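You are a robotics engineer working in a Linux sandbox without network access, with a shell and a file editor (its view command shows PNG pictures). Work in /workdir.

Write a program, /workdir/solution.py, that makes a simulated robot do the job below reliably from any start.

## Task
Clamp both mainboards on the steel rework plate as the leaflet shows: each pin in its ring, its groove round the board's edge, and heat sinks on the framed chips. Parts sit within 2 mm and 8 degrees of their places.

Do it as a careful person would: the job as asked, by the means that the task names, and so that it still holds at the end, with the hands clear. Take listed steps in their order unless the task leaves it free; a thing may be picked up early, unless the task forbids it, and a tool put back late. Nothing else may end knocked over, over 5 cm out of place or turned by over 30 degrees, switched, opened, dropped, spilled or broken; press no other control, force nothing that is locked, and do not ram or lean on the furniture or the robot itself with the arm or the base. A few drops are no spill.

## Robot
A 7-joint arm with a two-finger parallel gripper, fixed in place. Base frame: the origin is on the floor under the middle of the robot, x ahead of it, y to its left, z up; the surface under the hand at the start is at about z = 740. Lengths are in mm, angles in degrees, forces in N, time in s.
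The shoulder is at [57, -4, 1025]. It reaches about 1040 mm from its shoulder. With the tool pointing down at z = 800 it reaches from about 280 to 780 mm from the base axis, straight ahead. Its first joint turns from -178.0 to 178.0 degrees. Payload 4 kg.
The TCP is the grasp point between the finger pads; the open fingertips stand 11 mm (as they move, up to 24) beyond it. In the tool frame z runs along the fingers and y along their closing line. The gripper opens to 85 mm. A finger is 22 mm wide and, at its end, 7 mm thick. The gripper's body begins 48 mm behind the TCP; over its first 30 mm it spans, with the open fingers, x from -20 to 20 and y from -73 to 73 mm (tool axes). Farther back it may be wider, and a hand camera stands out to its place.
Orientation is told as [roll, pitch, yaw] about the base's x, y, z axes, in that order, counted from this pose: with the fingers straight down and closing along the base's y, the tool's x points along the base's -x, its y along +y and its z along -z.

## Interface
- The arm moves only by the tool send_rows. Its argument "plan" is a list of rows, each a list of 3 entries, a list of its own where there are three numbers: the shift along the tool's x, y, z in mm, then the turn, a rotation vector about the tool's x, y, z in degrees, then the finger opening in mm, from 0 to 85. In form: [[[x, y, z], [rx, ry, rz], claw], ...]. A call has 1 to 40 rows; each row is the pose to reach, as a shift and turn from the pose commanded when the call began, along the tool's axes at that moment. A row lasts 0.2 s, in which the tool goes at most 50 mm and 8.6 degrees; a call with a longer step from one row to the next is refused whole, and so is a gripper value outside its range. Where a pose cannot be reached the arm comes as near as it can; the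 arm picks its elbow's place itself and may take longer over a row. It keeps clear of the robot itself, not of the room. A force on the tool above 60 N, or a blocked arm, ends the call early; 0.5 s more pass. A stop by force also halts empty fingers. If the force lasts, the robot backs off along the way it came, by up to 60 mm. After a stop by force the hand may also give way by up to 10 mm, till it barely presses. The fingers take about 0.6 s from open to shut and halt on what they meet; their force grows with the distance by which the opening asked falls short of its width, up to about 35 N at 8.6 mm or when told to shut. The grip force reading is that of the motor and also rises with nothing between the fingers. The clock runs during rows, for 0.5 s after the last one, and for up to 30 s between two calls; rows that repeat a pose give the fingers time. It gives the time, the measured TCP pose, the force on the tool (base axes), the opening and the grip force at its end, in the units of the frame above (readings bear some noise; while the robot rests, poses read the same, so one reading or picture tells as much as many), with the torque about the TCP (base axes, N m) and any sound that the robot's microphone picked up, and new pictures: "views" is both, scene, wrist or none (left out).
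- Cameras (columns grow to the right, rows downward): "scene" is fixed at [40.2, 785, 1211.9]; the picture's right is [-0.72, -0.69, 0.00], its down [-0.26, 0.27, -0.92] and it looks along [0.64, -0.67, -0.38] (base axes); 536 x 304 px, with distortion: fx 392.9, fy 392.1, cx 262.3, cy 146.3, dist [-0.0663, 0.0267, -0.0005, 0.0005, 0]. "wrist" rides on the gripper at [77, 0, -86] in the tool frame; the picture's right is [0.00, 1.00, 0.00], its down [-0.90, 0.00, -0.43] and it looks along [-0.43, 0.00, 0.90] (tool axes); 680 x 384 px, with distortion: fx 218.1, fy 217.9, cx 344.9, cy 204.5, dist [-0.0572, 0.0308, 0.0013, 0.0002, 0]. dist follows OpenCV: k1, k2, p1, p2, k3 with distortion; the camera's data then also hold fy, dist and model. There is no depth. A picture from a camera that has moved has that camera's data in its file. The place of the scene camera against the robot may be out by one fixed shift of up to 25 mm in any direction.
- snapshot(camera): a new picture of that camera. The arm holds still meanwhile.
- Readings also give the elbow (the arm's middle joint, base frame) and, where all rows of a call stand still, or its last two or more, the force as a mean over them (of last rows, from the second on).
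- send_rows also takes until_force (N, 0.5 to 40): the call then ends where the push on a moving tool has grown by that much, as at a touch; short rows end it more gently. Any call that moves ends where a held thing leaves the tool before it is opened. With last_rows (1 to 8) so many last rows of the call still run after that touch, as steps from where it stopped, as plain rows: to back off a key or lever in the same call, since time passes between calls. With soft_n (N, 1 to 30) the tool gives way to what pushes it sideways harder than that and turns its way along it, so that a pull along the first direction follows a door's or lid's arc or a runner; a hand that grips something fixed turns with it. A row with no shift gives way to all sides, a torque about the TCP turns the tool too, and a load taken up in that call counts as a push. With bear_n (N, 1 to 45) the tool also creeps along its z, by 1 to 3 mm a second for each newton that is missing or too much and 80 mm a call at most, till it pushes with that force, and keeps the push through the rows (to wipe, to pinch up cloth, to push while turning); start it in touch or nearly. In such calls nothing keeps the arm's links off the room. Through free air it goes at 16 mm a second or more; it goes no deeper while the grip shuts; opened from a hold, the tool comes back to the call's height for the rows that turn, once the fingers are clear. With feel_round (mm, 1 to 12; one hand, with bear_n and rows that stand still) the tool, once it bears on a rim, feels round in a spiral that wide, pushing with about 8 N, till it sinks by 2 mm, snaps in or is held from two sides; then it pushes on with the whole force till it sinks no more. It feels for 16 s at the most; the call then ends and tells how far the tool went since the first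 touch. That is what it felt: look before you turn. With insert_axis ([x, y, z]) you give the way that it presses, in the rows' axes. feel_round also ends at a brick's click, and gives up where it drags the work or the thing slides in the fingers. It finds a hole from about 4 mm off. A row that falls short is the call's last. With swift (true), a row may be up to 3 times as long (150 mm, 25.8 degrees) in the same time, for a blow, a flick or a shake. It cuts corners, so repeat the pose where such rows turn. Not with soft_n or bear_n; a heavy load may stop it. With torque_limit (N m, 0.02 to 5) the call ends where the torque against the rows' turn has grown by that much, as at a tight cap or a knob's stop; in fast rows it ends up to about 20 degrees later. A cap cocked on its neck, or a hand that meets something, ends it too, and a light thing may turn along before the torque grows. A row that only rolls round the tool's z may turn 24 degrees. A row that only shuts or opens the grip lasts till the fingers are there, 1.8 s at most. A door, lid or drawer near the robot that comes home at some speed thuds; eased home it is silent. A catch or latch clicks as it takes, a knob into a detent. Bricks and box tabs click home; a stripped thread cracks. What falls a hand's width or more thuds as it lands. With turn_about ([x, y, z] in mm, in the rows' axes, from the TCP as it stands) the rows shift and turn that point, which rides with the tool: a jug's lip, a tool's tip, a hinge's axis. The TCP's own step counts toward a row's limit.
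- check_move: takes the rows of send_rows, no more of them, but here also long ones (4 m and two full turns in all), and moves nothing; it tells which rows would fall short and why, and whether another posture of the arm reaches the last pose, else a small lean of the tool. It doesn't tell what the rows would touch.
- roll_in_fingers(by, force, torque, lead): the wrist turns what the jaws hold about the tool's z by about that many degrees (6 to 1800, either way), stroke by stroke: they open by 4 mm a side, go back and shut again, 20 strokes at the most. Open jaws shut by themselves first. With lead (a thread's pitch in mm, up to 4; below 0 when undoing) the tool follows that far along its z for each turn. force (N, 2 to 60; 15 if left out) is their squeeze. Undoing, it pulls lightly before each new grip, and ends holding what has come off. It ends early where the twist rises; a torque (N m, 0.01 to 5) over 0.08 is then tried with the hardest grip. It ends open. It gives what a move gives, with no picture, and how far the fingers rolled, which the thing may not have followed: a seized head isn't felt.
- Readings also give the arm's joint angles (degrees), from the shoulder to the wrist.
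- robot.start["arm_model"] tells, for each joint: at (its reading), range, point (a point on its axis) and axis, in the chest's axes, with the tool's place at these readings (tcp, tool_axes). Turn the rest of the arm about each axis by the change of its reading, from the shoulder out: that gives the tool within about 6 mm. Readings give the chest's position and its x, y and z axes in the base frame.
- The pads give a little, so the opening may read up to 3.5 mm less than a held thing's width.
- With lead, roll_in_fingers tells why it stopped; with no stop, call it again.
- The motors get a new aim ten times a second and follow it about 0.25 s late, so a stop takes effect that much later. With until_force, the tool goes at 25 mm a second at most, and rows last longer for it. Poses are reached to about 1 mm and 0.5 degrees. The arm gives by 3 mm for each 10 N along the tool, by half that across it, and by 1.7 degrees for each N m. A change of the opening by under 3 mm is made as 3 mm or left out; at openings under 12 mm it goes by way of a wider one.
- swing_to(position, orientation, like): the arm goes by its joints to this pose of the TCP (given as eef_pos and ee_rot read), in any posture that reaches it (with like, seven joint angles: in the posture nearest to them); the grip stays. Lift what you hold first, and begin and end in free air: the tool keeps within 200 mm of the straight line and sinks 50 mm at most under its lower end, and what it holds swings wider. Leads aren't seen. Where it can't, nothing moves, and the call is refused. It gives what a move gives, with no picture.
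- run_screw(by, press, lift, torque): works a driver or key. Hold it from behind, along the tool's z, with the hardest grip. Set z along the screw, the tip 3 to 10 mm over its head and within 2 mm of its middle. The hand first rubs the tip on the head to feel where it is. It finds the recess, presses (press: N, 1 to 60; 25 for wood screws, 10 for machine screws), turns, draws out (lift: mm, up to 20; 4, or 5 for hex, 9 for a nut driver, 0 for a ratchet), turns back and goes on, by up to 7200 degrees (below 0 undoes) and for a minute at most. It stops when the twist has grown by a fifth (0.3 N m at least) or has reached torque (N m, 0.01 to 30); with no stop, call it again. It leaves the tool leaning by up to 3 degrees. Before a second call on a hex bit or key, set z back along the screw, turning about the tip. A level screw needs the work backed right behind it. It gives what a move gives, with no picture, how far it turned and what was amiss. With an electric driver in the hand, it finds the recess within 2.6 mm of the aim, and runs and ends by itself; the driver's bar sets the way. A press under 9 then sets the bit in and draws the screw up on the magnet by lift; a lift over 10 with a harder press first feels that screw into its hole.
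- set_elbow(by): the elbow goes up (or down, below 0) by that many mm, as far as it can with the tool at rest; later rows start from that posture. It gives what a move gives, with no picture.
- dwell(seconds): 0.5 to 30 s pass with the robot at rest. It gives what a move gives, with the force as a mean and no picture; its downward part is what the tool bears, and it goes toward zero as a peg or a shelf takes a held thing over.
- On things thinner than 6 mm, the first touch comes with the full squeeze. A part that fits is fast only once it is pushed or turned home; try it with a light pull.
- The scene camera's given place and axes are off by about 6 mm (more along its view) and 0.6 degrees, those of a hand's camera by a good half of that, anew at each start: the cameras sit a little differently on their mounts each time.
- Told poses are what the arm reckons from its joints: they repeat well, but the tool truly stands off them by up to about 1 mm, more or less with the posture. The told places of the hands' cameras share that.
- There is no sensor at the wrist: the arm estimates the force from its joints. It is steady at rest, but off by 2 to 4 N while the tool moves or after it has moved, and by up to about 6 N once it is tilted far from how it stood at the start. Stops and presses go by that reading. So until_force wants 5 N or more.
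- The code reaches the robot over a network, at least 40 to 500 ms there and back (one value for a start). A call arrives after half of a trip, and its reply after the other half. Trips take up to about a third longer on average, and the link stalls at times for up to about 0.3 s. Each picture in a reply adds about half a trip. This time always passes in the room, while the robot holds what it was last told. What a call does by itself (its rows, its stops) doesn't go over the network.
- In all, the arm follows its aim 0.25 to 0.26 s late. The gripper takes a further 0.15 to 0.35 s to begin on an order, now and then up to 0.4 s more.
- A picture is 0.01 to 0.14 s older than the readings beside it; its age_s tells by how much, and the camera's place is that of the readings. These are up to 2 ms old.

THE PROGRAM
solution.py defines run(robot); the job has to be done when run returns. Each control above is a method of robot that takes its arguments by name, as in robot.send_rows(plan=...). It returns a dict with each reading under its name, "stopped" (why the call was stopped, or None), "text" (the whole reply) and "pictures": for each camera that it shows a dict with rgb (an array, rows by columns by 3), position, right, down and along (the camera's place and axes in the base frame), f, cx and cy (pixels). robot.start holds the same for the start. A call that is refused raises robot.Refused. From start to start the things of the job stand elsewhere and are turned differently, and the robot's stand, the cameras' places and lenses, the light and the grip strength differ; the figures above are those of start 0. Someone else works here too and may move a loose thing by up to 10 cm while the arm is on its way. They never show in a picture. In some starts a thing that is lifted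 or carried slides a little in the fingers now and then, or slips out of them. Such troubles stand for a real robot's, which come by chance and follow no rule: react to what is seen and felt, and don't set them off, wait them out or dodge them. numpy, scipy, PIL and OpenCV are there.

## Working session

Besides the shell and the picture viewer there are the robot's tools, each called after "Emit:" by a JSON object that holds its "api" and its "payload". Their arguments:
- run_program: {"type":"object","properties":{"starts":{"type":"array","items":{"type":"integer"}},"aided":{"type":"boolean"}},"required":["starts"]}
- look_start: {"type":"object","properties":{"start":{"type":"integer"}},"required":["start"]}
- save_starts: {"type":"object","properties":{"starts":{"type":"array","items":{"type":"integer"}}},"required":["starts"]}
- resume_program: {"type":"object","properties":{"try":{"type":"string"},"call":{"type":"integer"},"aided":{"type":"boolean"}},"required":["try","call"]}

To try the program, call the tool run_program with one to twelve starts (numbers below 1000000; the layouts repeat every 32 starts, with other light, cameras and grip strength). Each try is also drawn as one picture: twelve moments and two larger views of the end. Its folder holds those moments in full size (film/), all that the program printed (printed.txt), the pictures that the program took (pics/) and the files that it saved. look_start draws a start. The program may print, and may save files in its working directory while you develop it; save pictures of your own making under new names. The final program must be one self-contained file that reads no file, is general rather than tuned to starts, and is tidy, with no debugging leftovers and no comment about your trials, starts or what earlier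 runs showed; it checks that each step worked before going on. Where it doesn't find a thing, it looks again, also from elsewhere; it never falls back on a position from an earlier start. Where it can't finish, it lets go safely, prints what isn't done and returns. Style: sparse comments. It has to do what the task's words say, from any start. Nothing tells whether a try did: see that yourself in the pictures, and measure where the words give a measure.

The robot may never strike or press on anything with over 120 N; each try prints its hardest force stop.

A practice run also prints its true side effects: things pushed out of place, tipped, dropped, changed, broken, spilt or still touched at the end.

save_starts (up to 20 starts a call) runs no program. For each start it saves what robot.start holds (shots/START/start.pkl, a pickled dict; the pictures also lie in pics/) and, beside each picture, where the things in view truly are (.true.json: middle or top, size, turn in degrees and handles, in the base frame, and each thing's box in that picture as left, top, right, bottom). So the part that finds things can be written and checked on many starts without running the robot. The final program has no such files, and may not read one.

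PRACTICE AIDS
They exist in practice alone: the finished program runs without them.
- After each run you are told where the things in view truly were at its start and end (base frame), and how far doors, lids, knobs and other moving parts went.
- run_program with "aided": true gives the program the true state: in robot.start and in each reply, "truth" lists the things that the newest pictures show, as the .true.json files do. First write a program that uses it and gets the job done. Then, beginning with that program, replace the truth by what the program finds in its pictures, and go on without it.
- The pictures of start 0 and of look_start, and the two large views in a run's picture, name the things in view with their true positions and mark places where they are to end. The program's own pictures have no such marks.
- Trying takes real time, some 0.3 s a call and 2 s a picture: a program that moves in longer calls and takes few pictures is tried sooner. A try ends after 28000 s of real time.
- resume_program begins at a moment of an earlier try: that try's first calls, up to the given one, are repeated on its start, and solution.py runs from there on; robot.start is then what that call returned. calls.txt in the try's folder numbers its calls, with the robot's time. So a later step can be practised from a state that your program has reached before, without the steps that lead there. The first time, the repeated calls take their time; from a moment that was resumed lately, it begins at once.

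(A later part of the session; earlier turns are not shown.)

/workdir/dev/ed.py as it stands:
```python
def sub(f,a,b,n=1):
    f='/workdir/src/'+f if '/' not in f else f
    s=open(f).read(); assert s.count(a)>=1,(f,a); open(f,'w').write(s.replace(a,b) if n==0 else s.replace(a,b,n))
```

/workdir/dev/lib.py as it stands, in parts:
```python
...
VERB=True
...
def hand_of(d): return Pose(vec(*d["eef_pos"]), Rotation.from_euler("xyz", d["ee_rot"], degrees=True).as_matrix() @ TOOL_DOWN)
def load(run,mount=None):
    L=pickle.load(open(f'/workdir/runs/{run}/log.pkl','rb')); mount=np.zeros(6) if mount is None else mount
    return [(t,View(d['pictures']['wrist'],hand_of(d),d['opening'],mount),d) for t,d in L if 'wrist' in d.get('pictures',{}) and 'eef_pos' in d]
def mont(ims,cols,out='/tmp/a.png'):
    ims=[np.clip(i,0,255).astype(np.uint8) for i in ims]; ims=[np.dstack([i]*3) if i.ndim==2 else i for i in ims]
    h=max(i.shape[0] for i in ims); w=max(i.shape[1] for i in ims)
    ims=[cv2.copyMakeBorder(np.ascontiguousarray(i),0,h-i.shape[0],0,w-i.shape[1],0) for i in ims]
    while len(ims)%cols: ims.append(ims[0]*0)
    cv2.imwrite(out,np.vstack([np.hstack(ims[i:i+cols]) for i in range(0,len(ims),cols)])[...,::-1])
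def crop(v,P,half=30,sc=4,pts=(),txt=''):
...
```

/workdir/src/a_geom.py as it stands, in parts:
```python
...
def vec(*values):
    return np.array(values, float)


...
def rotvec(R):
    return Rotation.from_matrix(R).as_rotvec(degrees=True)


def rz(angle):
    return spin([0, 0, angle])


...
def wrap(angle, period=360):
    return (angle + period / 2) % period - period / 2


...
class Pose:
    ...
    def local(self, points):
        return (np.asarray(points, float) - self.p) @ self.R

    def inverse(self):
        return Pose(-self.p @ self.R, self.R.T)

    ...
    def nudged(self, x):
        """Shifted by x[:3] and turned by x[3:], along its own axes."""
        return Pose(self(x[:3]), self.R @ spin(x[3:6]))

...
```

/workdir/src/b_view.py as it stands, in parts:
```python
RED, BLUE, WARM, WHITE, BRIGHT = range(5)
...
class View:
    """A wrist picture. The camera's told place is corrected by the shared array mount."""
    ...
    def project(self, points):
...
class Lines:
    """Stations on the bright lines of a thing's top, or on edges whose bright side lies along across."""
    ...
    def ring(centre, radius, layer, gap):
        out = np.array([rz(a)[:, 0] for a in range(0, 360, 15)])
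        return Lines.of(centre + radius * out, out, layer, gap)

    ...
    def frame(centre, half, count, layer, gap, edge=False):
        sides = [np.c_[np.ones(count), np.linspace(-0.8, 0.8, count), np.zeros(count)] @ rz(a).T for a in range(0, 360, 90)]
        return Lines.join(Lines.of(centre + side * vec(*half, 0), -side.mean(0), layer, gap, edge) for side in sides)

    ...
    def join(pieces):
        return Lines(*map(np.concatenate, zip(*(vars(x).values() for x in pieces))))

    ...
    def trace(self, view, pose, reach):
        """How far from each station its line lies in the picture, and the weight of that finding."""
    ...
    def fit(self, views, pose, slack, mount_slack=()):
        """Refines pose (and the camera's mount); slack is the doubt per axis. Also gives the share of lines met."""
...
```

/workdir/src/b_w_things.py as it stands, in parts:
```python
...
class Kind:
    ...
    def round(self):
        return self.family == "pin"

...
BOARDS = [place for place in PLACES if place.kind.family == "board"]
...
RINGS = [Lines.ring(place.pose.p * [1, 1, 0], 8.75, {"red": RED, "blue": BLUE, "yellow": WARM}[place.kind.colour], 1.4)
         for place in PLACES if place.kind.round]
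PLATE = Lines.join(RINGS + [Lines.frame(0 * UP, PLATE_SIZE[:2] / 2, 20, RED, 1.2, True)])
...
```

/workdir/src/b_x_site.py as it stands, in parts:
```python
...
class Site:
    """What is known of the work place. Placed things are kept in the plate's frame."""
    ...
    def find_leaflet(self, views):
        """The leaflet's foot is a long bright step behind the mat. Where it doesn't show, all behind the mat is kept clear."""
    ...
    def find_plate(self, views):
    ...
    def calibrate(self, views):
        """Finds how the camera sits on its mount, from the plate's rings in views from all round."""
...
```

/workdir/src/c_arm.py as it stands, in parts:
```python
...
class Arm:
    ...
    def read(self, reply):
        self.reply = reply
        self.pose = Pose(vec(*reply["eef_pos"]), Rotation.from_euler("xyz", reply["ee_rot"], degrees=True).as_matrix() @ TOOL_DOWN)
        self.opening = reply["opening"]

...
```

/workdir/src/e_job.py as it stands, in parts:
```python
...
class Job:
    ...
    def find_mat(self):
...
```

View /workdir/runs/010_start16/film.png

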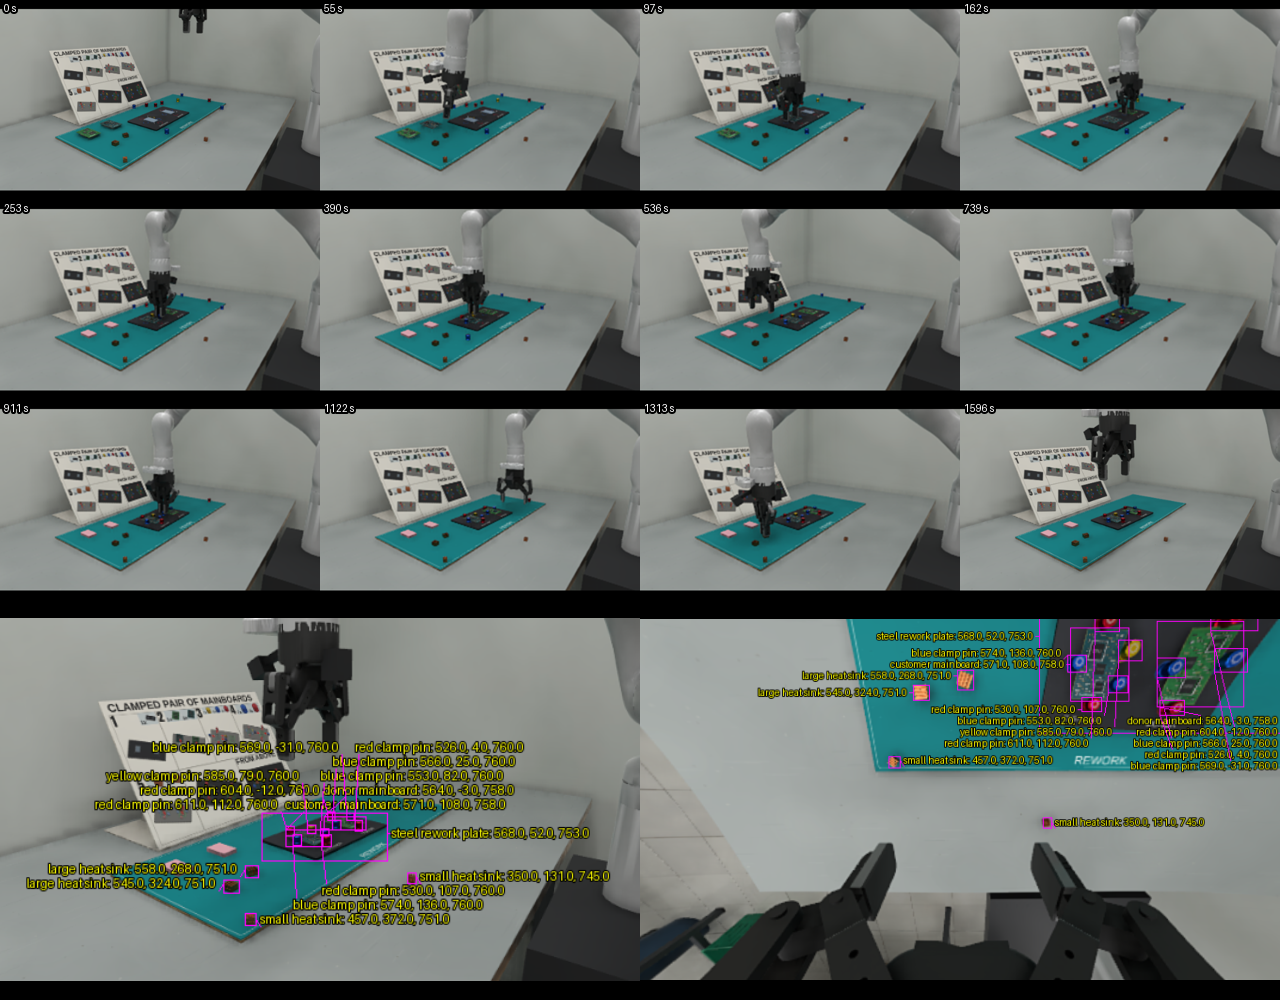

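```bash
cd /workdir && cat >> dev/lib.py <<'E'
from PIL import Image
def logof(run):
    return pickle.load(open(f'/workdir/runs/{run}/log.pkl','rb'))
def viewof(run,e,mount=None):
    f=f'/workdir/runs/{run}/pics/{e["call"]:03d}_wrist'
    j=json.load(open(f+'.json')); j['rgb']=np.array(Image.open(f+'.png').convert('RGB'))
    return View(j,hand_of(e),e['opening'],e['mount'].copy() if mount is None else mount)
def calls(run,a,b):
    for e in logof(run):
        if a<=e['call']<=b and 'eef_pos' in e:
            h=hand_of(e); aim=Pose(*e['aim'])
            near=[(t['name'][:8],t['centre'],t['yaw'],t['tilt']) for t in e.get('truth',[]) if np.hypot(*(np.array(t['centre'][:2])-h.p[:2]))<14]
            print(e['call'],e['clock'],'r',e.get('rows'),'c',e.get('claw'),h.p,'yaw%.0f'%wrap(h.yaw-180),'lag',h.p-aim.p,rotvec(h.R@aim.R.T).round(1),'F',e['force'],e['opening'],e['grip_force'],(e['stopped'] or '')[:18],near if e['pic'] else '')
E
cat runs/010_start16/pics/084_wrist.json; grep -v blob runs/010_start16/printed.txt | cut -c1-170 | tail -32; python3 -c "
exec(open('dev/lib.py').read())
calls('010_start16',17,37); calls('010_start16',78,104)
print([e['stopped'] for e in logof('010_start16') if e['stopped']][:3]); print(logof('010_start16')[83]['text'])"
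```

```text
{"position": [649.9, 11.1, 862.9], "right": [0.0012, -0.9999, 0.0132], "down": [-0.9084, 0.0044, 0.4183], "along": [-0.4182, -0.0125, -0.9083], "f": 218.1, "cx": 344.9, "cy": 204.5, "fy": 217.9, "dist": [-0.0572, 0.0308, 0.0013, 0.0002, 0], "model": "radial", "age_s": 0.05}[637 1475]    plan [ 0.    0.   24.82] yaw 68 12 2
[638 1477]    in sight 0.36
[640 1481]    gripped 16.1 18.7 [-0.22  0.33  0.05]
[642 1486]    plate moved [-1.07 -0.54  0.51] 0.15 share 0.36
[642 1486]    gauge in hand [ 0.24  0.37 -0.01] error [ 1.49  1.03 21.69] [-0.09 -0.41 -0.24] share 0.72
[643 1488]    plate moved [-0.11  0.07  0.59] -0.42 share 0.20
Looking again: the plate is not where it was.
[653 1512]    plate moved [0.95 0.39 0.85] 0.15 share 0.48
[653 1512] == large heat sink of the customer board copper 16.0 [558.67 269.07 753.77] False
[656 1520]    recognise copper 16.0 [558.35 269.2  752.42] up [ 0. -0.  1.] miss 0.24/0.38 margin 3.46 views 3
[656 1520] == large heat sink of the customer board copper 16.0 [558.35 269.2  752.42] True
[656 1520]    plan [ 0.    0.   24.82] yaw 69 12 2
[657 1522]    in sight 0.38
[659 1527]    gripped 16.1 18.8 [-0.22  0.25 -0.56]
[661 1531]    plate moved [-0.33 -0.72 -0.17] -0.31 share 0.32
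[661 1531]    gauge in hand [ 0.06 -0.75  0.  ] error [ 0.67 -0.71 20.96] [0.01 0.09 0.03] share 0.73
[662 1533]    plate moved [-0.9   0.15  0.61] -0.45 share 0.19
Looking again: the plate is not where it was.
[672 1558]    plate moved [0.26 0.78 0.34] 0.24 share 0.48
[672 1558] == large heat sink of the customer board copper 16.0 [558.49 269.03 753.77] False
[675 1566]    recognise copper 16.0 [558.16 269.11 752.1 ] up [-0.  0.  1.] miss 0.28/0.39 margin 3.38 views 3
[675 1566] == large heat sink of the customer board copper 16.0 [558.16 269.11 752.1 ] True
[675 1566]    plan [ 0.    0.   24.82] yaw 69 12 2
[676 1568]    in sight 0.23
[678 1573]    gripped 16.1 18.6 [-0.02  0.26 -0.18]
[680 1577]    plate moved [ 0.01 -1.3  -0.73] -0.34 share 0.36
[680 1577]    gauge in hand [ 0.13  0.4  -0.  ] error [ 0.15  1.15 22.51] [-0.19  0.18  0.32] share 0.56
[681 1579]    plate moved [-0.74  0.67  0.63] -0.17 share 0.18
Looking again: the plate is not where it was.
Stopped: too many tries. Not done: large heat sink of the customer board, small heat sink of the customer board, large heat sink of the donor board, small heat sink of th
[688 1596] END
                                                                                                                                                                          
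17 59.4 r 8 c 85.0 [595.7 132.3 794.4] yaw-174 lag [ 0.1  -0.31  0.16] [-0.   0.1  0.1] F [-0.1, -0.8, 0.5] 85.2 0.0  []
18 65.1 r 6 c 58.0 [665.2 236.3 801.4] yaw180 lag [-0.11  0.15 -0.1 ] [-0.1 -0.1  0. ] F [-1.4, -1.0, 0.5] 58.3 0.0  [('customer', [665.0, 235.0, 756.0], -90.0, 0)]
19 67.7 r 8 c 58.0 [665.7 236.  773.8] yaw180 lag [ 0.39 -0.28 -0.02] [ 0.  -0.1  0. ] F [-0.4, 0.6, 1.0] 58.3 0.1  
20 69.6 r 2 c 41.0 [665.7 236.1 774.2] yaw180 lag [ 0.39 -0.18  0.38] [ 0.  -0.1  0. ] F [-0.4, 0.6, 1.1] 46.0 17.7  
21 71.5 r 5 c 41.0 [666.  236.5 802.5] yaw180 lag [0.6  0.4  0.99] [ 0.  -0.2  0. ] F [-0.1, -1.3, -0.9] 46.0 17.9  
22 73.6 r 6 c 41.0 [575.7 121.  801.2] yaw180 lag [-0.01 -0.7  -0.16] [ 0.1  0.1 -0. ] F [0.7, 0.6, -0.1] 46.0 17.7  [('customer', [575.0, 122.0, 784.0], -90.0, 3)]
23 76.1 r 7 c 41.0 [575.3 120.8 781.6] yaw180 lag [-0.07  0.57 -0.2 ] [-0.1  0.1  0.1] F [0.1, 1.0, 1.4] 46.0 17.9  [('customer', [574.0, 120.0, 764.0], -90.0, 2)]
24 79.3 r 12 c 41.0 [575.4 121.1 775.9] yaw180 lag [0.25 0.1  5.28] [-0.1 -0.1  0. ] F [-0.3, -0.3, 2.2] 46.0 17.6 stopped in row 10: [('customer', [575.0, 121.0, 758.0], -90.0, 2)]
25 80.9 r 2 c 41.0 [574.8 120.7 780.7] yaw180 lag [-0.6 -0.4 -0.2] [-0.1 -0.1  0. ] F [-0.3, 0.5, -0.4] 46.0 18.4  
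26 82.4 r 3 c 41.0 [575.1 120.9 782. ] yaw180 lag [-0.05  0.07  0.34] [-0.1 -0.2  0. ] F [0.2, 0.3, -0.5] 46.0 18.0  [('customer', [574.0, 121.0, 764.0], -90.0, 2)]
27 85.6 r 11 c 41.0 [575.3 120.9 775.7] yaw180 lag [0.11 0.25 4.96] [ 0.3 -0.2  0. ] F [0.3, -0.2, 0.4] 46.0 18.1 stopped in row 10: [('customer', [575.0, 121.0, 758.0], -90.0, 2)]
28 87.1 r 2 c 41.0 [575.5 120.7 780.5] yaw180 lag [ 0.2 -0.2 -0.2] [-0.1  0.2  0. ] F [0.7, -0.7, -0.6] 46.0 18.1  
29 88.6 r 3 c 41.0 [575.  120.7 781.6] yaw180 lag [-0.14 -0.17 -0.09] [-0.   0.3  0. ] F [0.5, -0.7, -0.4] 46.0 17.9  [('customer', [574.0, 121.0, 764.0], -90.0, 2)]
30 91.4 r 12 c 41.0 [575.4 120.6 778.3] yaw-180 lag [ 0.39 -0.13  7.81] [ 0.  -0.1  0.1] F [0.2, -0.6, 1.8] 46.0 17.7 stopped in row 8:  [('customer', [574.0, 121.0, 761.0], -90.0, 2)]
31 93.9 r 8 c 41.0 [575.4 120.7 775.9] yaw-180 lag [ 0.39 -0.03  5.41] [-0.1 -0.1  0.1] F [0.4, 0.8, 2.3] 46.0 17.7 stopped in row 7:  [('customer', [574.0, 121.0, 758.0], -90.0, 2)]
32 95.4 r 2 c 41.0 [573.9 121.1 780.8] yaw-180 lag [-1.5  0.4 -0.1] [ 0.  -0.   0.1] F [-1.0, -0.1, -0.8] 46.0 17.6  
33 96.9 r 3 c 41.0 [574.4 120.6 781.6] yaw-180 lag [-0.86  0.14 -0.46] [0.1 0.  0.1] F [-0.7, 0.2, -1.6] 46.0 18.3  [('customer', [573.0, 121.0, 764.0], -90.0, 2)]
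34 99.6 r 12 c 41.0 [575.1 120.7 777.9] yaw-180 lag [0.01 0.1  7.49] [-0.  -0.4  0.2] F [-0.4, 0.3, 1.7] 46.0 17.9 stopped in row 7:  [('customer', [574.0, 121.0, 760.0], -90.0, 2)]
35 101.7 r 8 c 41.0 [575.5 120.8 775.4] yaw-180 lag [0.41 0.2  4.99] [0.2 0.3 0.1] F [0.9, 0.7, 1.6] 46.0 17.5 stopped in row 6:  [('customer', [574.0, 121.0, 758.0], -90.0, 2)]
36 103.5 r 2 c 54.0 [574.5 119.8 775.6] yaw-180 lag [-1.  -1.   0.2] [0.2 0.3 0.1] F [0.1, -0.7, 0.9] 54.0 0.1  
37 105.5 r 5 c 54.0 [574.6 120.5 801. ] yaw-180 lag [-0.65 -0.24  0.77] [0.1 0.3 0.1] F [0.4, 0.7, -0.5] 54.0 0.0  
78 204.7 r 4 c 27.0 [ 638.3 -164.   804.3] yaw57 lag [-0.14 -0.27  0.19] [ 0.  -0.1 -0. ] F [0.6, 0.3, 0.1] 26.8 0.1  [('yellow c', [638.0, -164.0, 754.0], 29.0, 0)]
79 207.4 r 8 c 27.0 [ 638.3 -163.7  778.5] yaw57 lag [-0.14  0.03 -0.13] [ 0.1 -0.1 -0. ] F [-0.6, 0.1, 1.8] 26.8 0.0  
80 209.2 r 2 c 10.0 [ 638.4 -163.8  778.7] yaw57 lag [-0.04 -0.07  0.07] [ 0.  -0.1 -0. ] F [-0.5, 0.2, 1.9] 14.8 18.5  
81 211.3 r 6 c 10.0 [ 638.3 -163.4  812.4] yaw57 lag [-0.11  0.34 -0.29] [ 0.  -0.1 -0. ] F [0.8, 0.3, -0.7] 14.8 18.3  
82 213.8 r 8 c 10.0 [591.5  87.1 813.5] yaw90 lag [0.21 0.56 0.81] [ 0.  -0.  -0.1] F [1.5, -0.3, 0.1] 14.8 18.4  [('yellow c', [591.0, 87.0, 789.0], 62.0, 0)]
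83 216.1 r 6 c 10.0 [590.3  85.9 790.8] yaw90 lag [ 0.12  0.41 -0.12] [ 0.  -0.  -0.3] F [0.2, -0.2, 2.3] 14.8 18.2  
84 218.3 r 10 c 10.0 [590.1  85.2 786.4] yaw90 lag [-0.08 -0.29  5.48] [ 0.  -0.  -0.3] F [-0.7, 0.1, 1.0] 14.8 18.2 stopped in row 6:  [('yellow c', [590.0, 85.0, 761.0], 62.0, 0)]
85 219.8 r 2 c 10.0 [590.8  89.  785.3] yaw90 lag [ 0.07  0.45 -0.9 ] [ 0.  -0.  -0.2] F [-0.8, -1.1, 1.0] 14.8 18.2  
86 221.8 r 6 c 10.0 [591.1  92.2 785.1] yaw90 lag [ 0.35 -0.5  -1.1 ] [ 0.  -0.  -0.2] F [-0.1, -1.3, 0.3] 14.8 18.5  [('yellow c', [591.0, 92.0, 760.0], 62.0, 0)]
87 223.4 r 2 c 10.0 [591.3  90.  785.4] yaw90 lag [ 0.56  0.3  -0.8 ] [ 0.  -0.  -0.2] F [-0.4, 0.9, 0.4] 14.8 18.7  
88 225.5 r 6 c 10.0 [590.2  93.7 785.4] yaw90 lag [-0.32 -0.12 -0.8 ] [ 0.  -0.  -0.2] F [0.2, 0.4, 0.4] 14.8 19.0  [('yellow c', [590.0, 93.0, 760.0], 62.0, 0)]
89 227.6 r 2 c 17.0 [590.9  93.7 785.8] yaw90 lag [ 0.38 -0.12 -0.4 ] [ 0.  -0.  -0.2] F [-0.5, -0.7, 0.4] 16.8 0.0  
90 229.1 r 3 c 17.0 [591.3  93.4 804.3] yaw90 lag [ 0.69 -0.39  0.24] [ 0.  -0.  -0.2] F [0.6, -0.2, 0.0] 16.8 0.0  
91 231.0 r 5 c 85.0 [659.3 194.8 803.6] yaw90 lag [-0.21  0.65 -0.46] [0.  0.1 0.3] F [0.0, 0.2, 0.0] 85.2 0.0  []
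92 233.2 r 6 c 85.0 [501.7 195.4 790.5] yaw90 lag [-0.71 -0.12 -0.17] [0.  0.1 0.2] F [0.5, -0.7, 0.4] 85.2 0.0  []
93 235.4 r 4 c 85.0 [551.1 241.2 790. ] yaw90 lag [ 0.05  0.55 -0.67] [0.  0.1 0.1] F [-0.5, -1.3, 0.5] 85.2 0.1  []
94 237.7 r 6 c 85.0 [382.3 230.6 791.2] yaw97 lag [-0.27  0.27  0.53] [0.2 0.2 0. ] F [0.1, -0.8, 0.7] 85.2 0.1  []
95 240.1 r 6 c 27.0 [471.8 167.9 804.5] yaw89 lag [ 0.15 -0.57  0.39] [ 0.  -0.   0.2] F [0.9, 0.2, 0.4] 26.8 0.1  [('blue cla', [471.0, 168.0, 754.0], -102.0, 0)]
96 242.8 r 8 c 27.0 [471.9 168.1 779.7] yaw89 lag [ 0.25 -0.37  0.46] [ 0.  -0.   0.2] F [1.6, 0.5, 1.4] 26.8 0.0  
97 244.7 r 2 c 10.0 [472.1 168.3 779.9] yaw88 lag [ 0.45 -0.17  0.66] [ 0.  -0.  -0.3] F [0.8, 0.7, 3.6] 14.8 18.1  
98 246.8 r 6 c 10.0 [471.3 168.2 813.4] yaw88 lag [-0.47 -0.23  0.13] [ 0.  -0.  -0.2] F [0.8, -0.6, -1.1] 14.8 17.9  
99 248.6 r 5 c 10.0 [559.9  86.  813.1] yaw90 lag [-0.04 -0.29 -0.17] [-0.1 -0.1  0. ] F [-0.6, 0.6, -0.7] 14.8 18.1  [('blue cla', [560.0, 86.0, 787.0], -100.0, 0)]
100 251.1 r 6 c 10.0 [559.3  86.4 791.6] yaw90 lag [ 0.19  0.09 -0.25] [-0.1 -0.   0. ] F [-2.0, 0.1, 0.2] 14.8 18.6  
101 253.2 r 10 c 10.0 [559.3  86.6 787.6] yaw90 lag [0.19 0.29 5.75] [-0.1 -0.   0. ] F [0.5, 0.3, 0.0] 14.8 18.5 stopped in row 6:  [('blue cla', [559.0, 86.0, 761.0], -101.0, 0)]
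102 254.9 r 2 c 10.0 [558.8  88.7 787.3] yaw90 lag [-0.14 -0.54 -0.1 ] [-0.1 -0.  -0. ] F [0.6, -0.9, -0.5] 14.8 18.2  
103 256.9 r 6 c 10.0 [559.   93.4 787. ] yaw90 lag [ 0.04  0.01 -0.4 ] [-0.1 -0.  -0. ] F [0.4, -1.1, -0.2] 14.8 18.7  [('blue cla', [559.0, 93.0, 760.0], -101.0, 0)]
104 258.9 r 2 c 17.0 [558.9  93.3 786.9] yaw90 lag [-0.06 -0.09 -0.5 ] [-0.1 -0.  -0. ] F [0.3, -1.2, 0.0] 16.8 0.0  
["stopped in row 14: the force on the tool changed by as much as was asked; the commanded pose now lies on the row's line, as far along as the tool got", "stopped in row 10: the force on the tool changed by as much as was asked; the commanded pose now lies on the row's line, as far along as the tool got", "stopped in row 10: the force on the tool changed by as much as was asked; the commanded pose now lies on the row's line, as far along as the tool got"]
clock: 218.3
eef_pos: [590.1, 85.2, 786.4]
ee_rot: [0.0, 0.0, 89.5]
force: [-0.7, 0.1, 1.0]
moment: [-0.02, 0.02, -0.23]
opening: 14.8
grip_force: 18.2
joint angles: [16.8, 47.4, 13.4, 86.6, -13.4, 47.7, -89.0]
elbow: [359.1, 84.9, 1309.0]
joints allow a turn about the tool's z of: [120.0, -320.0]
chest position: [0.0, 0.1, 1024.9]
chest axes: [[1.0, 0.0, 0.0], [0.0, 1.0, 0.0], [0.0, 0.0, 1.0]]
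stopped in row 6: the force on the tool changed by as much as was asked; the commanded pose now lies on the row's line, as far along as the tool got
```

```bash
cd /workdir && cat > /tmp/m.py <<'E'
exec(open('dev/lib.py').read())
run='010_start16'; L={e['call']:e for e in logof(run)}
ims=[]
for c in (24,51,39,41):
    e=L[c]; v=viewof(run,e); plate=Pose(*e['plate'])
    kind=BOARDS[c==51].kind
    plate,sh=PLATE.fit([v],plate,[1,1,1,1,1,1])
    pose=v.hand@Pose(*e['held'][2:]) if e['held'] else plate@BOARDS[0].pose
    for k in range(3):
        pose,s=kind.top.fit([v],pose,[1,1,1,2,2,1]); print(c,plate.local(pose.p),rotvec(plate.R.T@pose.R),s,'plate',plate.p,rotvec(rz(90)@plate.R),sh)
    at,n,off,st=kind.top.trace(v,pose,2)
    ims.append(crop(v,pose.p,75,6,[at[st>0.25],(at+n*off[:,None])[st>0.25]],str(c)))
mont(ims,2)
E
python3 /tmp/m.py
```

```text
24 [-56.91   2.08   7.32] [-1.07 -0.32 -0.15] 0.014705882352941176 plate [573.64  65.49 752.41] [-0.06 -0.37 -0.1 ] 0.5053763440860215
24 [-57.31   1.73   7.71] [-2.72 -0.46 -0.45] 0.04411764705882353 plate [573.64  65.49 752.41] [-0.06 -0.37 -0.1 ] 0.5053763440860215
24 [-57.36   1.63   7.74] [-2.6  -1.61 -0.57] 0.029411764705882353 plate [573.64  65.49 752.41] [-0.06 -0.37 -0.1 ] 0.5053763440860215Traceback (most recent call last):
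  File "/tmp/m.py", line 5, in <module>
    e=L[c]; v=viewof(run,e); plate=Pose(*e['plate'])
              ~~~~~~^^^^^^^
  File "<string>", line 31, in viewof
FileNotFoundError: [Errno 2] No such file or directory: '/workdir/runs/010_start16/pics/051_wrist.json'
```

View /tmp/a.png

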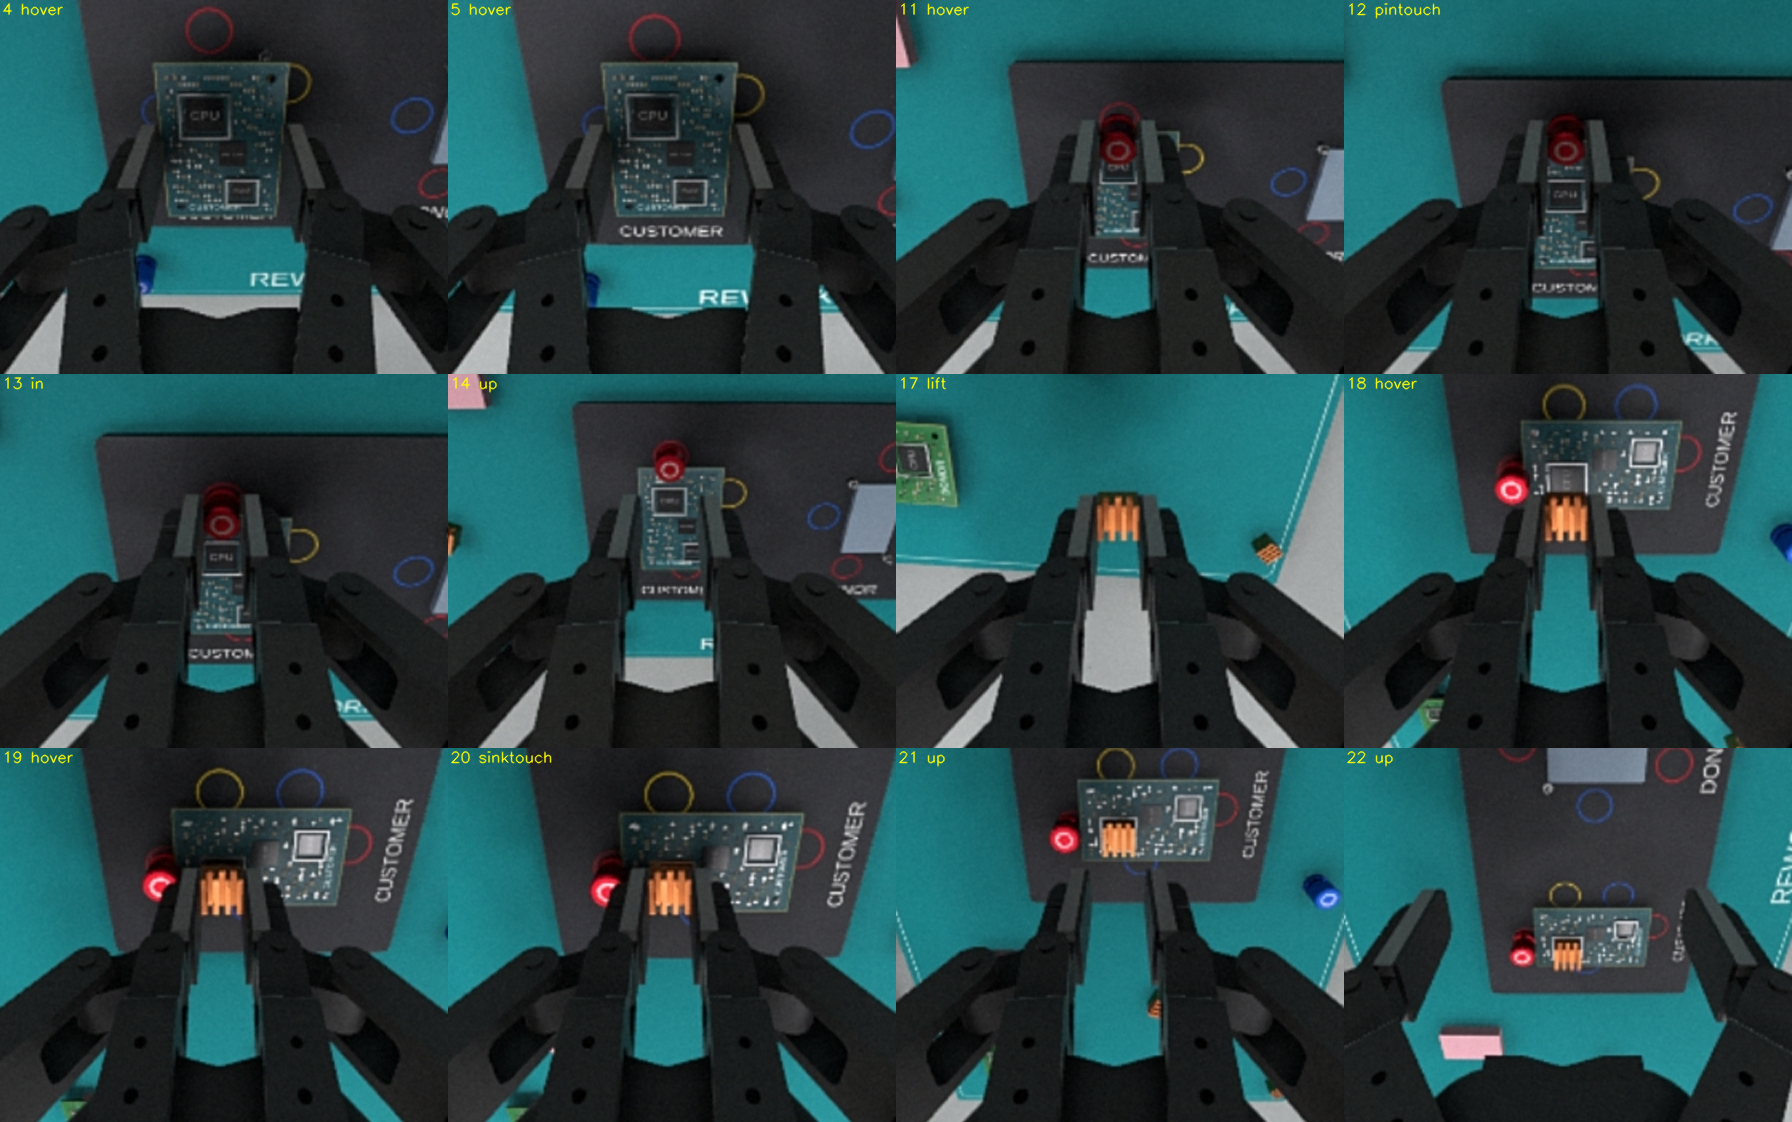

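```bash
cd /workdir && ls runs/010_start16/pics | grep wrist.png | head -40 | tr '\n' ' '; ls runs/010_start16/pics | wc -l; python3 -c "
exec(open('dev/lib.py').read())
L=logof('010_start16'); P=[e['call'] for e in L if e['pic']]; print(P[:40],len(P))"; du -sh runs/010_start16; df -h /workdir | tail -1
```

```text
000_wrist.png 003_wrist.png 004_wrist.png 005_wrist.png 007_wrist.png 008_wrist.png 010_wrist.png 011_wrist.png 013_wrist.png 014_wrist.png 016_wrist.png 019_wrist.png 022_wrist.png 024_wrist.png 025_wrist.png 026_wrist.png 032_wrist.png 033_wrist.png 034_wrist.png 037_wrist.png 038_wrist.png 041_wrist.png 042_wrist.png 044_wrist.png 046_wrist.png 048_wrist.png 049_wrist.png 053_wrist.png 054_wrist.png 056_wrist.png 057_wrist.png 058_wrist.png 060_wrist.png 061_wrist.png 063_wrist.png 068_wrist.png 069_wrist.png 071_wrist.png 073_wrist.png 074_wrist.png 804
[2, 3, 4, 5, 6, 7, 8, 9, 10, 11, 13, 15, 16, 17, 18, 22, 23, 24, 26, 27, 29, 30, 31, 33, 34, 35, 38, 39, 40, 41, 42, 43, 44, 45, 49, 50, 51, 53, 54, 56] 400
150M	runs/010_start16
/dev/vda        252G  1.9G   80G   3% /
```

```bash
cd /workdir && python3 - <<'E'
exec(open('dev/ed.py').read())
sub('dev/lib.py',"""    return pickle.load(open(f'/workdir/runs/{run}/log.pkl','rb'))
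def viewof(run,e,mount=None):
    f=f'/workdir/runs/{run}/pics/{e["call"]:03d}_wrist'
""","""    L=pickle.load(open(f'/workdir/runs/{run}/log.pkl','rb'))
    F=sorted(glob.glob(f'/workdir/runs/{run}/pics/*_wrist.png'),key=lambda f:int(f.split('/')[-1].split('_')[0]))
    P=[e for e in L if e['pic']]
    for e,f in zip(P[::-1],F[::-1]): e['file']=f[:-4]
    return L
def viewof(run,e,mount=None):
    f=e['file']
""")
E
python3 /tmp/m.py
```

```text
24 [-56.2    0.53   7.74] [ 0.31  0.45 -0.11] 0.6842105263157895 plate [575.07  65.87 751.98] [-0.18 -0.49 -0.05] 0.7548076923076923
24 [-56.2    0.54   7.75] [ 0.32  0.44 -0.11] 0.6842105263157895 plate [575.07  65.87 751.98] [-0.18 -0.49 -0.05] 0.7548076923076923
24 [-56.2    0.54   7.75] [ 0.32  0.44 -0.11] 0.6842105263157895 plate [575.07  65.87 751.98] [-0.18 -0.49 -0.05] 0.7548076923076923
51 [55.95  0.3   7.18] [-0.26 -0.07 -0.06] 0.75 plate [575.02  66.75 751.37] [-0.24 -0.07 -0.13] 0.6199095022624435
51 [55.95  0.24  7.1 ] [-0.33 -0.13 -0.07] 0.75 plate [575.02  66.75 751.37] [-0.24 -0.07 -0.13] 0.6199095022624435
51 [55.95  0.25  7.1 ] [-0.32 -0.15 -0.08] 0.7236842105263158 plate [575.02  66.75 751.37] [-0.24 -0.07 -0.13] 0.6199095022624435
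39 [-56.59  -0.67   6.43] [ 0.05 -0.15 -0.03] 0.65 plate [575.47  64.96 752.31] [ 0.09 -0.39 -0.05] 0.7596153846153846
39 [-56.59  -0.67   6.43] [ 0.05 -0.15 -0.03] 0.65 plate [575.47  64.96 752.31] [ 0.09 -0.39 -0.05] 0.7596153846153846
39 [-56.59  -0.67   6.43] [ 0.05 -0.15 -0.03] 0.65 plate [575.47  64.96 752.31] [ 0.09 -0.39 -0.05] 0.7596153846153846
41 [-55.92  -0.97   6.56] [-0.62  0.54  0.14] 0.7 plate [575.06  65.44 752.29] [ 0.4  -0.04 -0.12] 0.8204081632653061
41 [-55.91  -0.99   6.61] [-0.65  0.49  0.14] 0.7 plate [575.06  65.44 752.29] [ 0.4  -0.04 -0.12] 0.8204081632653061
41 [-55.91  -1.     6.61] [-0.65  0.48  0.14] 0.7125 plate [575.06  65.44 752.29] [ 0.4  -0.04 -0.12] 0.8204081632653061
```

View /tmp/a.png

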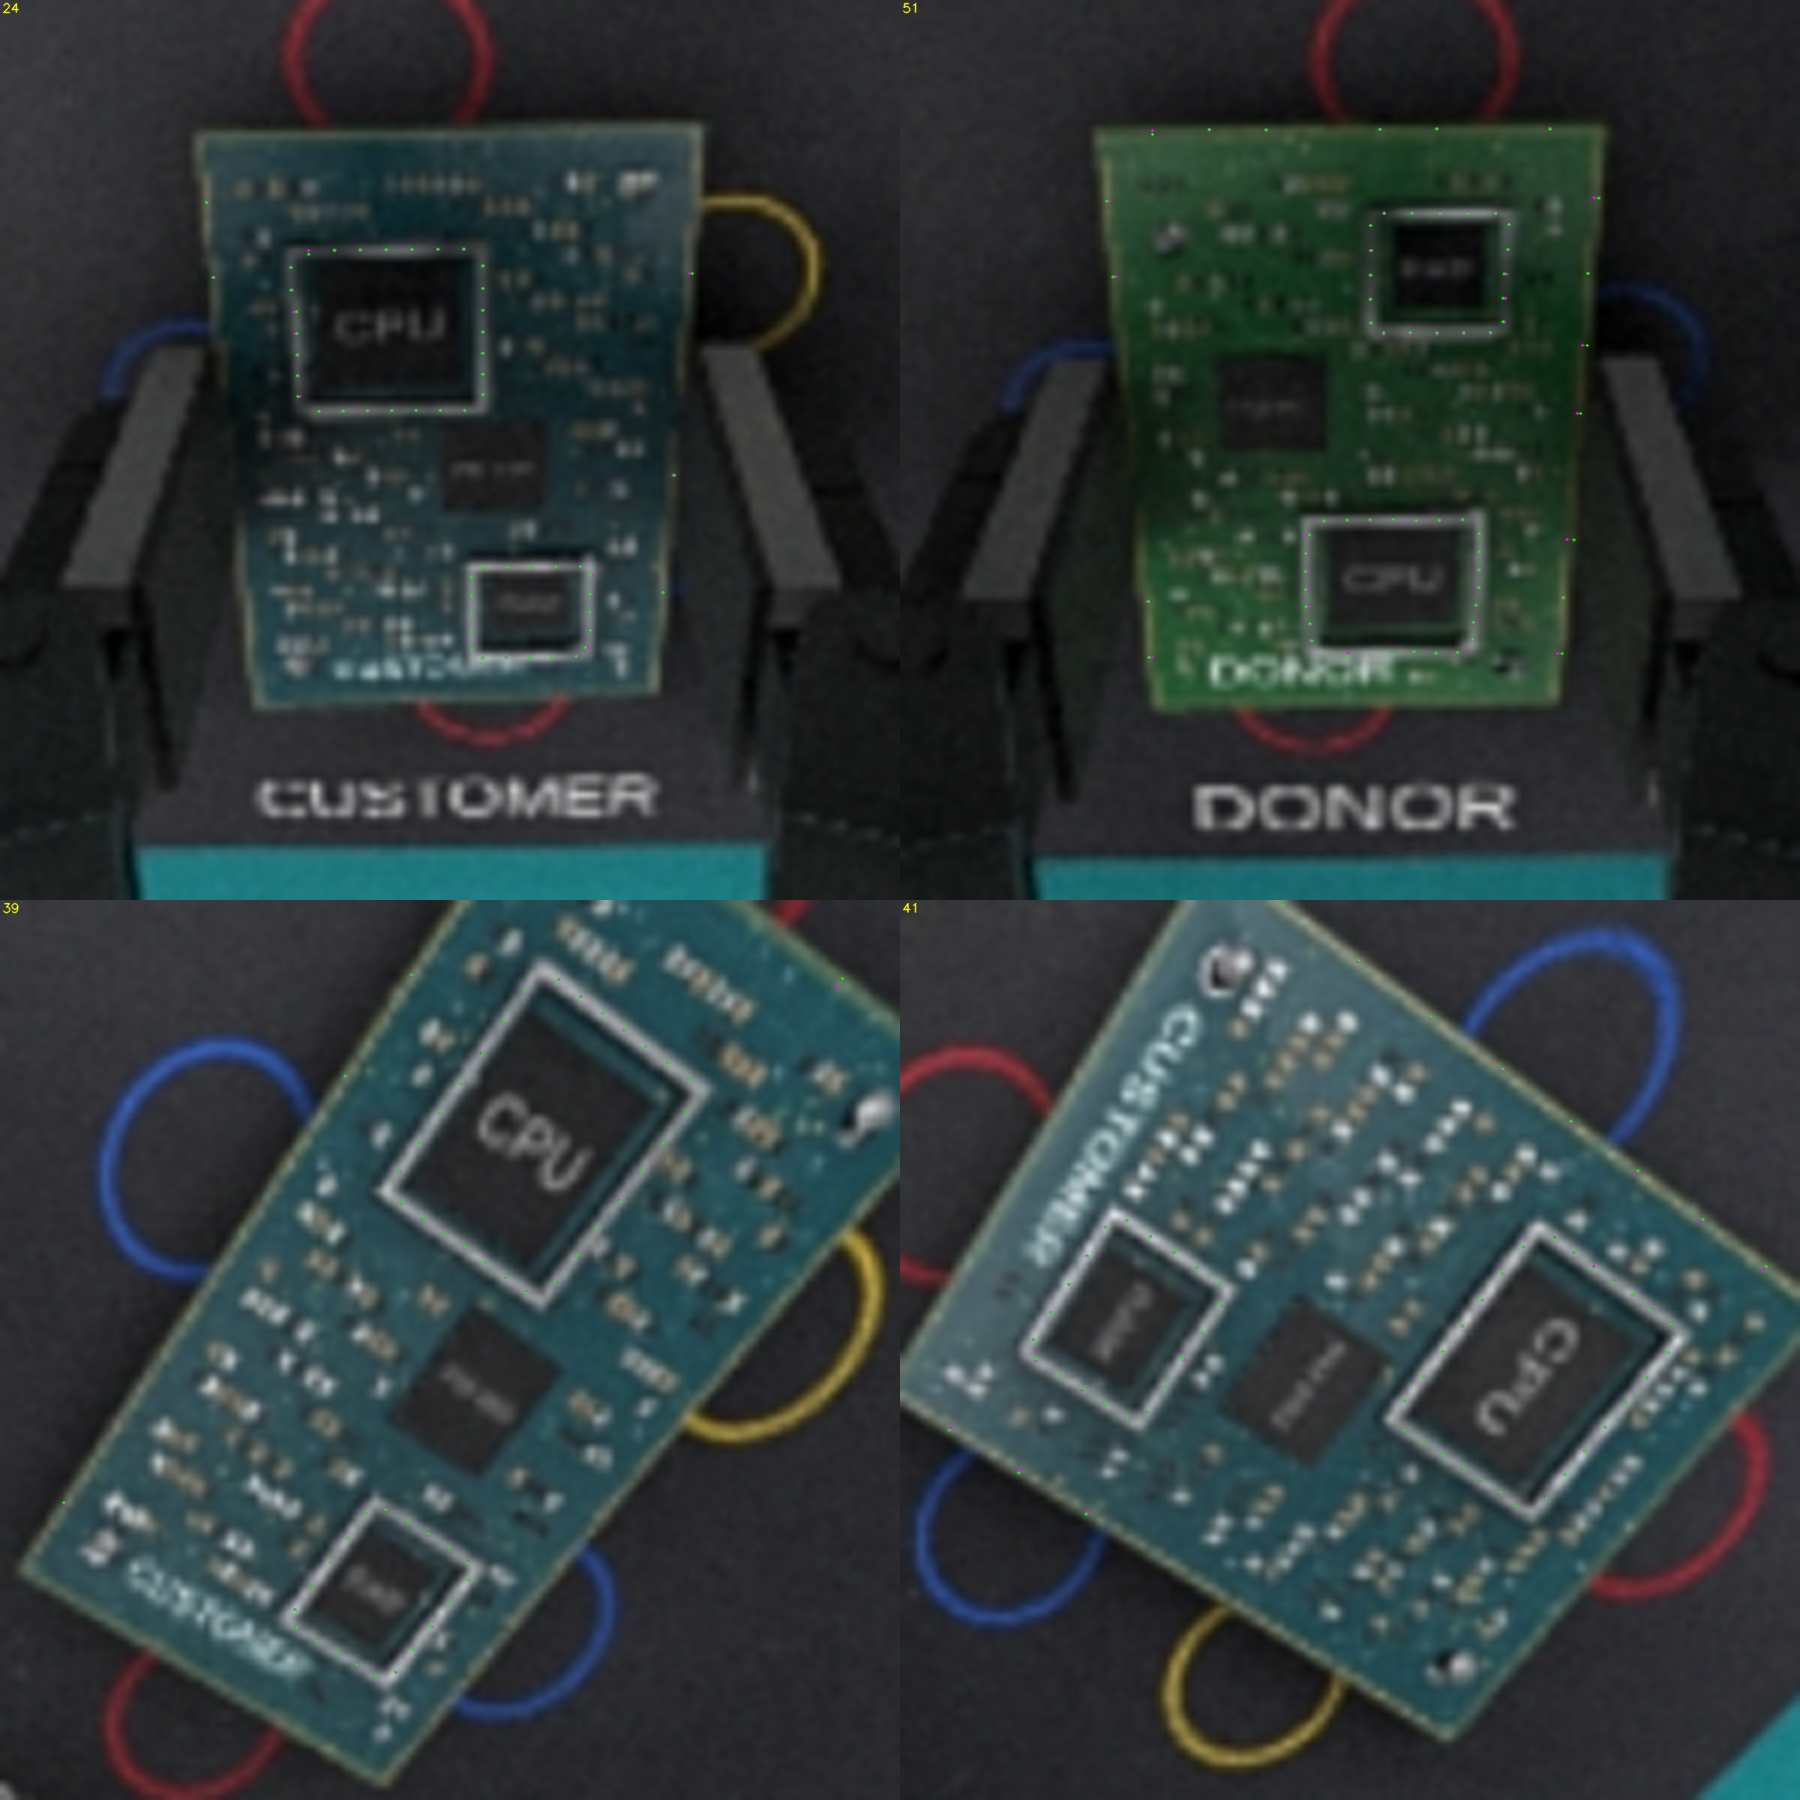

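```bash
cd /workdir && cat > dev/ba2.py <<'E'
exec(open('dev/lib.py').read()); VERB=False
def bundle(items,model,x0,prior,iters=3,show=None):
    """items: [view, platepose]; model(x)->Lines"""
    x=x0.copy()
    for it in range(iters):
        Ln=model(x); H=np.diag(1/prior**2); g=-(x-x0)/prior**2; res=[]
        Ls=[model(x+1e-3*e) for e in np.eye(len(x))]
        for item in items:
            v,P=item[:2]
            for _ in range(2): P,sh=Ln.fit([v],P,[1,1,1,.5,.5,.5])
            item[1]=P
            at,n,off,st=Ln.trace(v,P,1.25)
            A=np.array([((v.project(P.nudged(1e-3*e)(Ln.points))-at)*n).sum(1)*1e3 for e in np.eye(6)]).T
            B=np.array([((v.project(P(l.points))-at)*n).sum(1)*1e3 for l in Ls]).T
            w=st/(1+(off/.4)**2)/.2**2
            Haa=A.T*w@A+np.eye(6)*.1; Hab=A.T*w@B
            H+=B.T*w@B-Hab.T@np.linalg.solve(Haa,Hab); g+=B.T*w@off-Hab.T@np.linalg.solve(Haa,A.T*w@off)
            res.append((off,st,at))
        x=x+np.linalg.solve(H,g)
    return x,np.sqrt(np.diag(np.linalg.inv(H))),res
E
cat > /tmp/m.py <<'E'
exec(open('dev/ba2.py').read())
cal=pickle.load(open('dev/cal.pkl','rb')); items=[]
for s in (4,10,20,27,28,29):
    V=load(f'008_start{s}',cal[s][0]); S=Site(); sv=[v for t,v,d in V if t=='survey']
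    S.find_mat(sv); S.find_leaflet(sv); S.find_plate(sv); pv=[v for t,v,d in V if t=='plate']; S.calibrate(pv)
    items+=[[v,S.plate,S.plate] for v in pv]
run='010_start16'; L={e['call']:e for e in logof(run)}
items+=[[viewof(run,L[c],L[20]['mount']),Pose(*L[20]['plate']),Pose(*L[20]['plate'])] for c in range(6,11)]
C=np.array([r.points.mean(0)[:2] for r in RINGS])
def model(x):
    rs=[Lines.ring(vec(*(C[i]+x[2*i:2*i+2]),0),x[18],r.layer[0],1.4) for i,r in enumerate(RINGS)]
    return Lines.join(rs+[Lines.frame(vec(x[19],x[20],x[21]),x[22:24],20,RED,1.2,True)])
x0=np.r_[np.zeros(18),8.75,0,0,0,112,68]
x,sd,res=bundle(items,model,x0,np.r_[np.full(18,.2),1,1,1,2,2,2])
print(C+x[:18].reshape(-1,2)); print(x[:18].reshape(-1,2).T,x[18:],sd[18:])
for it,(off,st,at) in zip(items,res):
    d=it[2].inverse()@it[1]; k=st>.3
    print((it[1].p-it[2].p),rotvec(it[1].R@it[2].R.T),'yaw %.0f'%wrap(it[0].hand.yaw-180),'rms ring %.2f edge %.2f'%(off[:216][k[:216]].std(),off[216:][k[216:]].std()),k[:216].sum(),k[216:].sum())
E
python3 /tmp/m.py
```

```text
[[-28.63  15.91]
 [-28.63 -15.9 ]
 [-83.36   1.99]
 [-62.    39.15]
 [-51.99 -39.13]
 [ 83.38   5.98]
 [ 28.6    0.01]
 [ 61.97  39.14]
 [ 51.02 -39.14]]
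[[ 0.01  0.01 -0.    0.    0.01  0.02 -0.04 -0.03  0.02]
 [-0.04  0.05 -0.01  0.02  0.   -0.02  0.01  0.01 -0.01]] [  8.77  -0.03  -0.02  -0.22 112.86  68.47] [0.01 0.07 0.07 0.1  0.14 0.09]
[ 0.1   0.03 -0.24] [ 0.02 -0.12  0.03] yaw 56 rms ring 0.19 edge 0.11 210 39
[-0.01 -0.03  0.01] [ 0.03 -0.1  -0.01] yaw 136 rms ring 0.18 edge 0.13 215 36
[ 0.01 -0.03 -0.16] [ 0.01  0.04 -0.01] yaw -124 rms ring 0.18 edge 0.11 210 40
[-0.06  0.02  0.14] [ 0.   -0.01 -0.03] yaw -44 rms ring 0.15 edge 0.11 215 35
[ 0.11  0.16 -0.27] [-0.04  0.   -0.08] yaw 48 rms ring 0.20 edge 0.11 206 40
[-0.07 -0.05 -0.09] [ 0.06 -0.07 -0.01] yaw 127 rms ring 0.19 edge 0.11 207 20
[ 0.06  0.05 -0.08] [-0.02 -0.06 -0.  ] yaw -132 rms ring 0.19 edge 0.11 199 20
[-0.06 -0.01  0.15] [ 0.03 -0.04  0.02] yaw -53 rms ring 0.18 edge 0.15 212 35
[ 0.09 -0.1  -0.19] [-0.04 -0.09 -0.02] yaw 57 rms ring 0.17 edge 0.12 213 40
[0.02 0.07 0.09] [-0.01 -0.07 -0.03] yaw 137 rms ring 0.15 edge 0.10 216 35
[-0.04 -0.17 -0.07] [ 0.01 -0.17 -0.  ] yaw -123 rms ring 0.15 edge 0.11 212 40
[-0.02  0.12  0.05] [ 0.02 -0.03 -0.  ] yaw -43 rms ring 0.16 edge 0.18 215 36
[ 0.24  0.01 -0.21] [ 0.18 -0.07  0.02] yaw 63 rms ring 0.21 edge 0.16 211 37
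[-0.03 -0.09  0.03] [ 0.06  0.06 -0.02] yaw 143 rms ring 0.17 edge 0.15 214 36
[-0.1  -0.03 -0.33] [ 0.13 -0.19 -0.01] yaw -117 rms ring 0.17 edge 0.15 210 38
[-0.07  0.    0.29] [ 0.28 -0.03 -0.  ] yaw -37 rms ring 0.16 edge 0.16 214 36
[ 0.28  0.42 -0.58] [ 0.12 -0.16  0.05] yaw 61 rms ring 0.19 edge 0.13 207 39
[-0.07 -0.17  0.07] [ 0.24 -0.02 -0.01] yaw 141 rms ring 0.18 edge 0.17 216 35
[ 0.15  0.11 -0.17] [0.17 0.11 0.01] yaw -119 rms ring 0.18 edge 0.15 209 39
[-0.1  -0.14  0.06] [0.1  0.13 0.  ] yaw -39 rms ring 0.18 edge 0.15 215 35
[ 0.05  0.04 -0.36] [ 0.11 -0.23 -0.  ] yaw 68 rms ring 0.21 edge 0.10 203 37
[-0.02 -0.09  0.11] [ 0.09 -0.03 -0.02] yaw 148 rms ring 0.19 edge 0.14 213 35
[ 0.03  0.1  -0.32] [-0.15  0.05  0.01] yaw -112 rms ring 0.20 edge 0.13 208 37
[-0.03 -0.04  0.12] [-0.15 -0.2   0.  ] yaw -32 rms ring 0.18 edge 0.15 215 34
[-0.04  0.02 -0.19] [ 0.21  0.26 -0.  ] yaw 68 rms ring 0.15 edge 0.14 191 29
[ 0.72  0.35 -0.93] [-0.08  0.31 -0.08] yaw 128 rms ring 0.17 edge 0.13 214 54
[ 0.03 -0.14  0.01] [-0.32  0.03 -0.  ] yaw -173 rms ring 0.17 edge 0.14 216 39
[-0.49  0.13 -0.89] [-0.36 -0.15 -0.03] yaw -112 rms ring 0.16 edge 0.11 213 48
[ 0.01  0.04 -0.37] [ 0.06 -0.29 -0.02] yaw -52 rms ring 0.16 edge 0.19 216 46
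```

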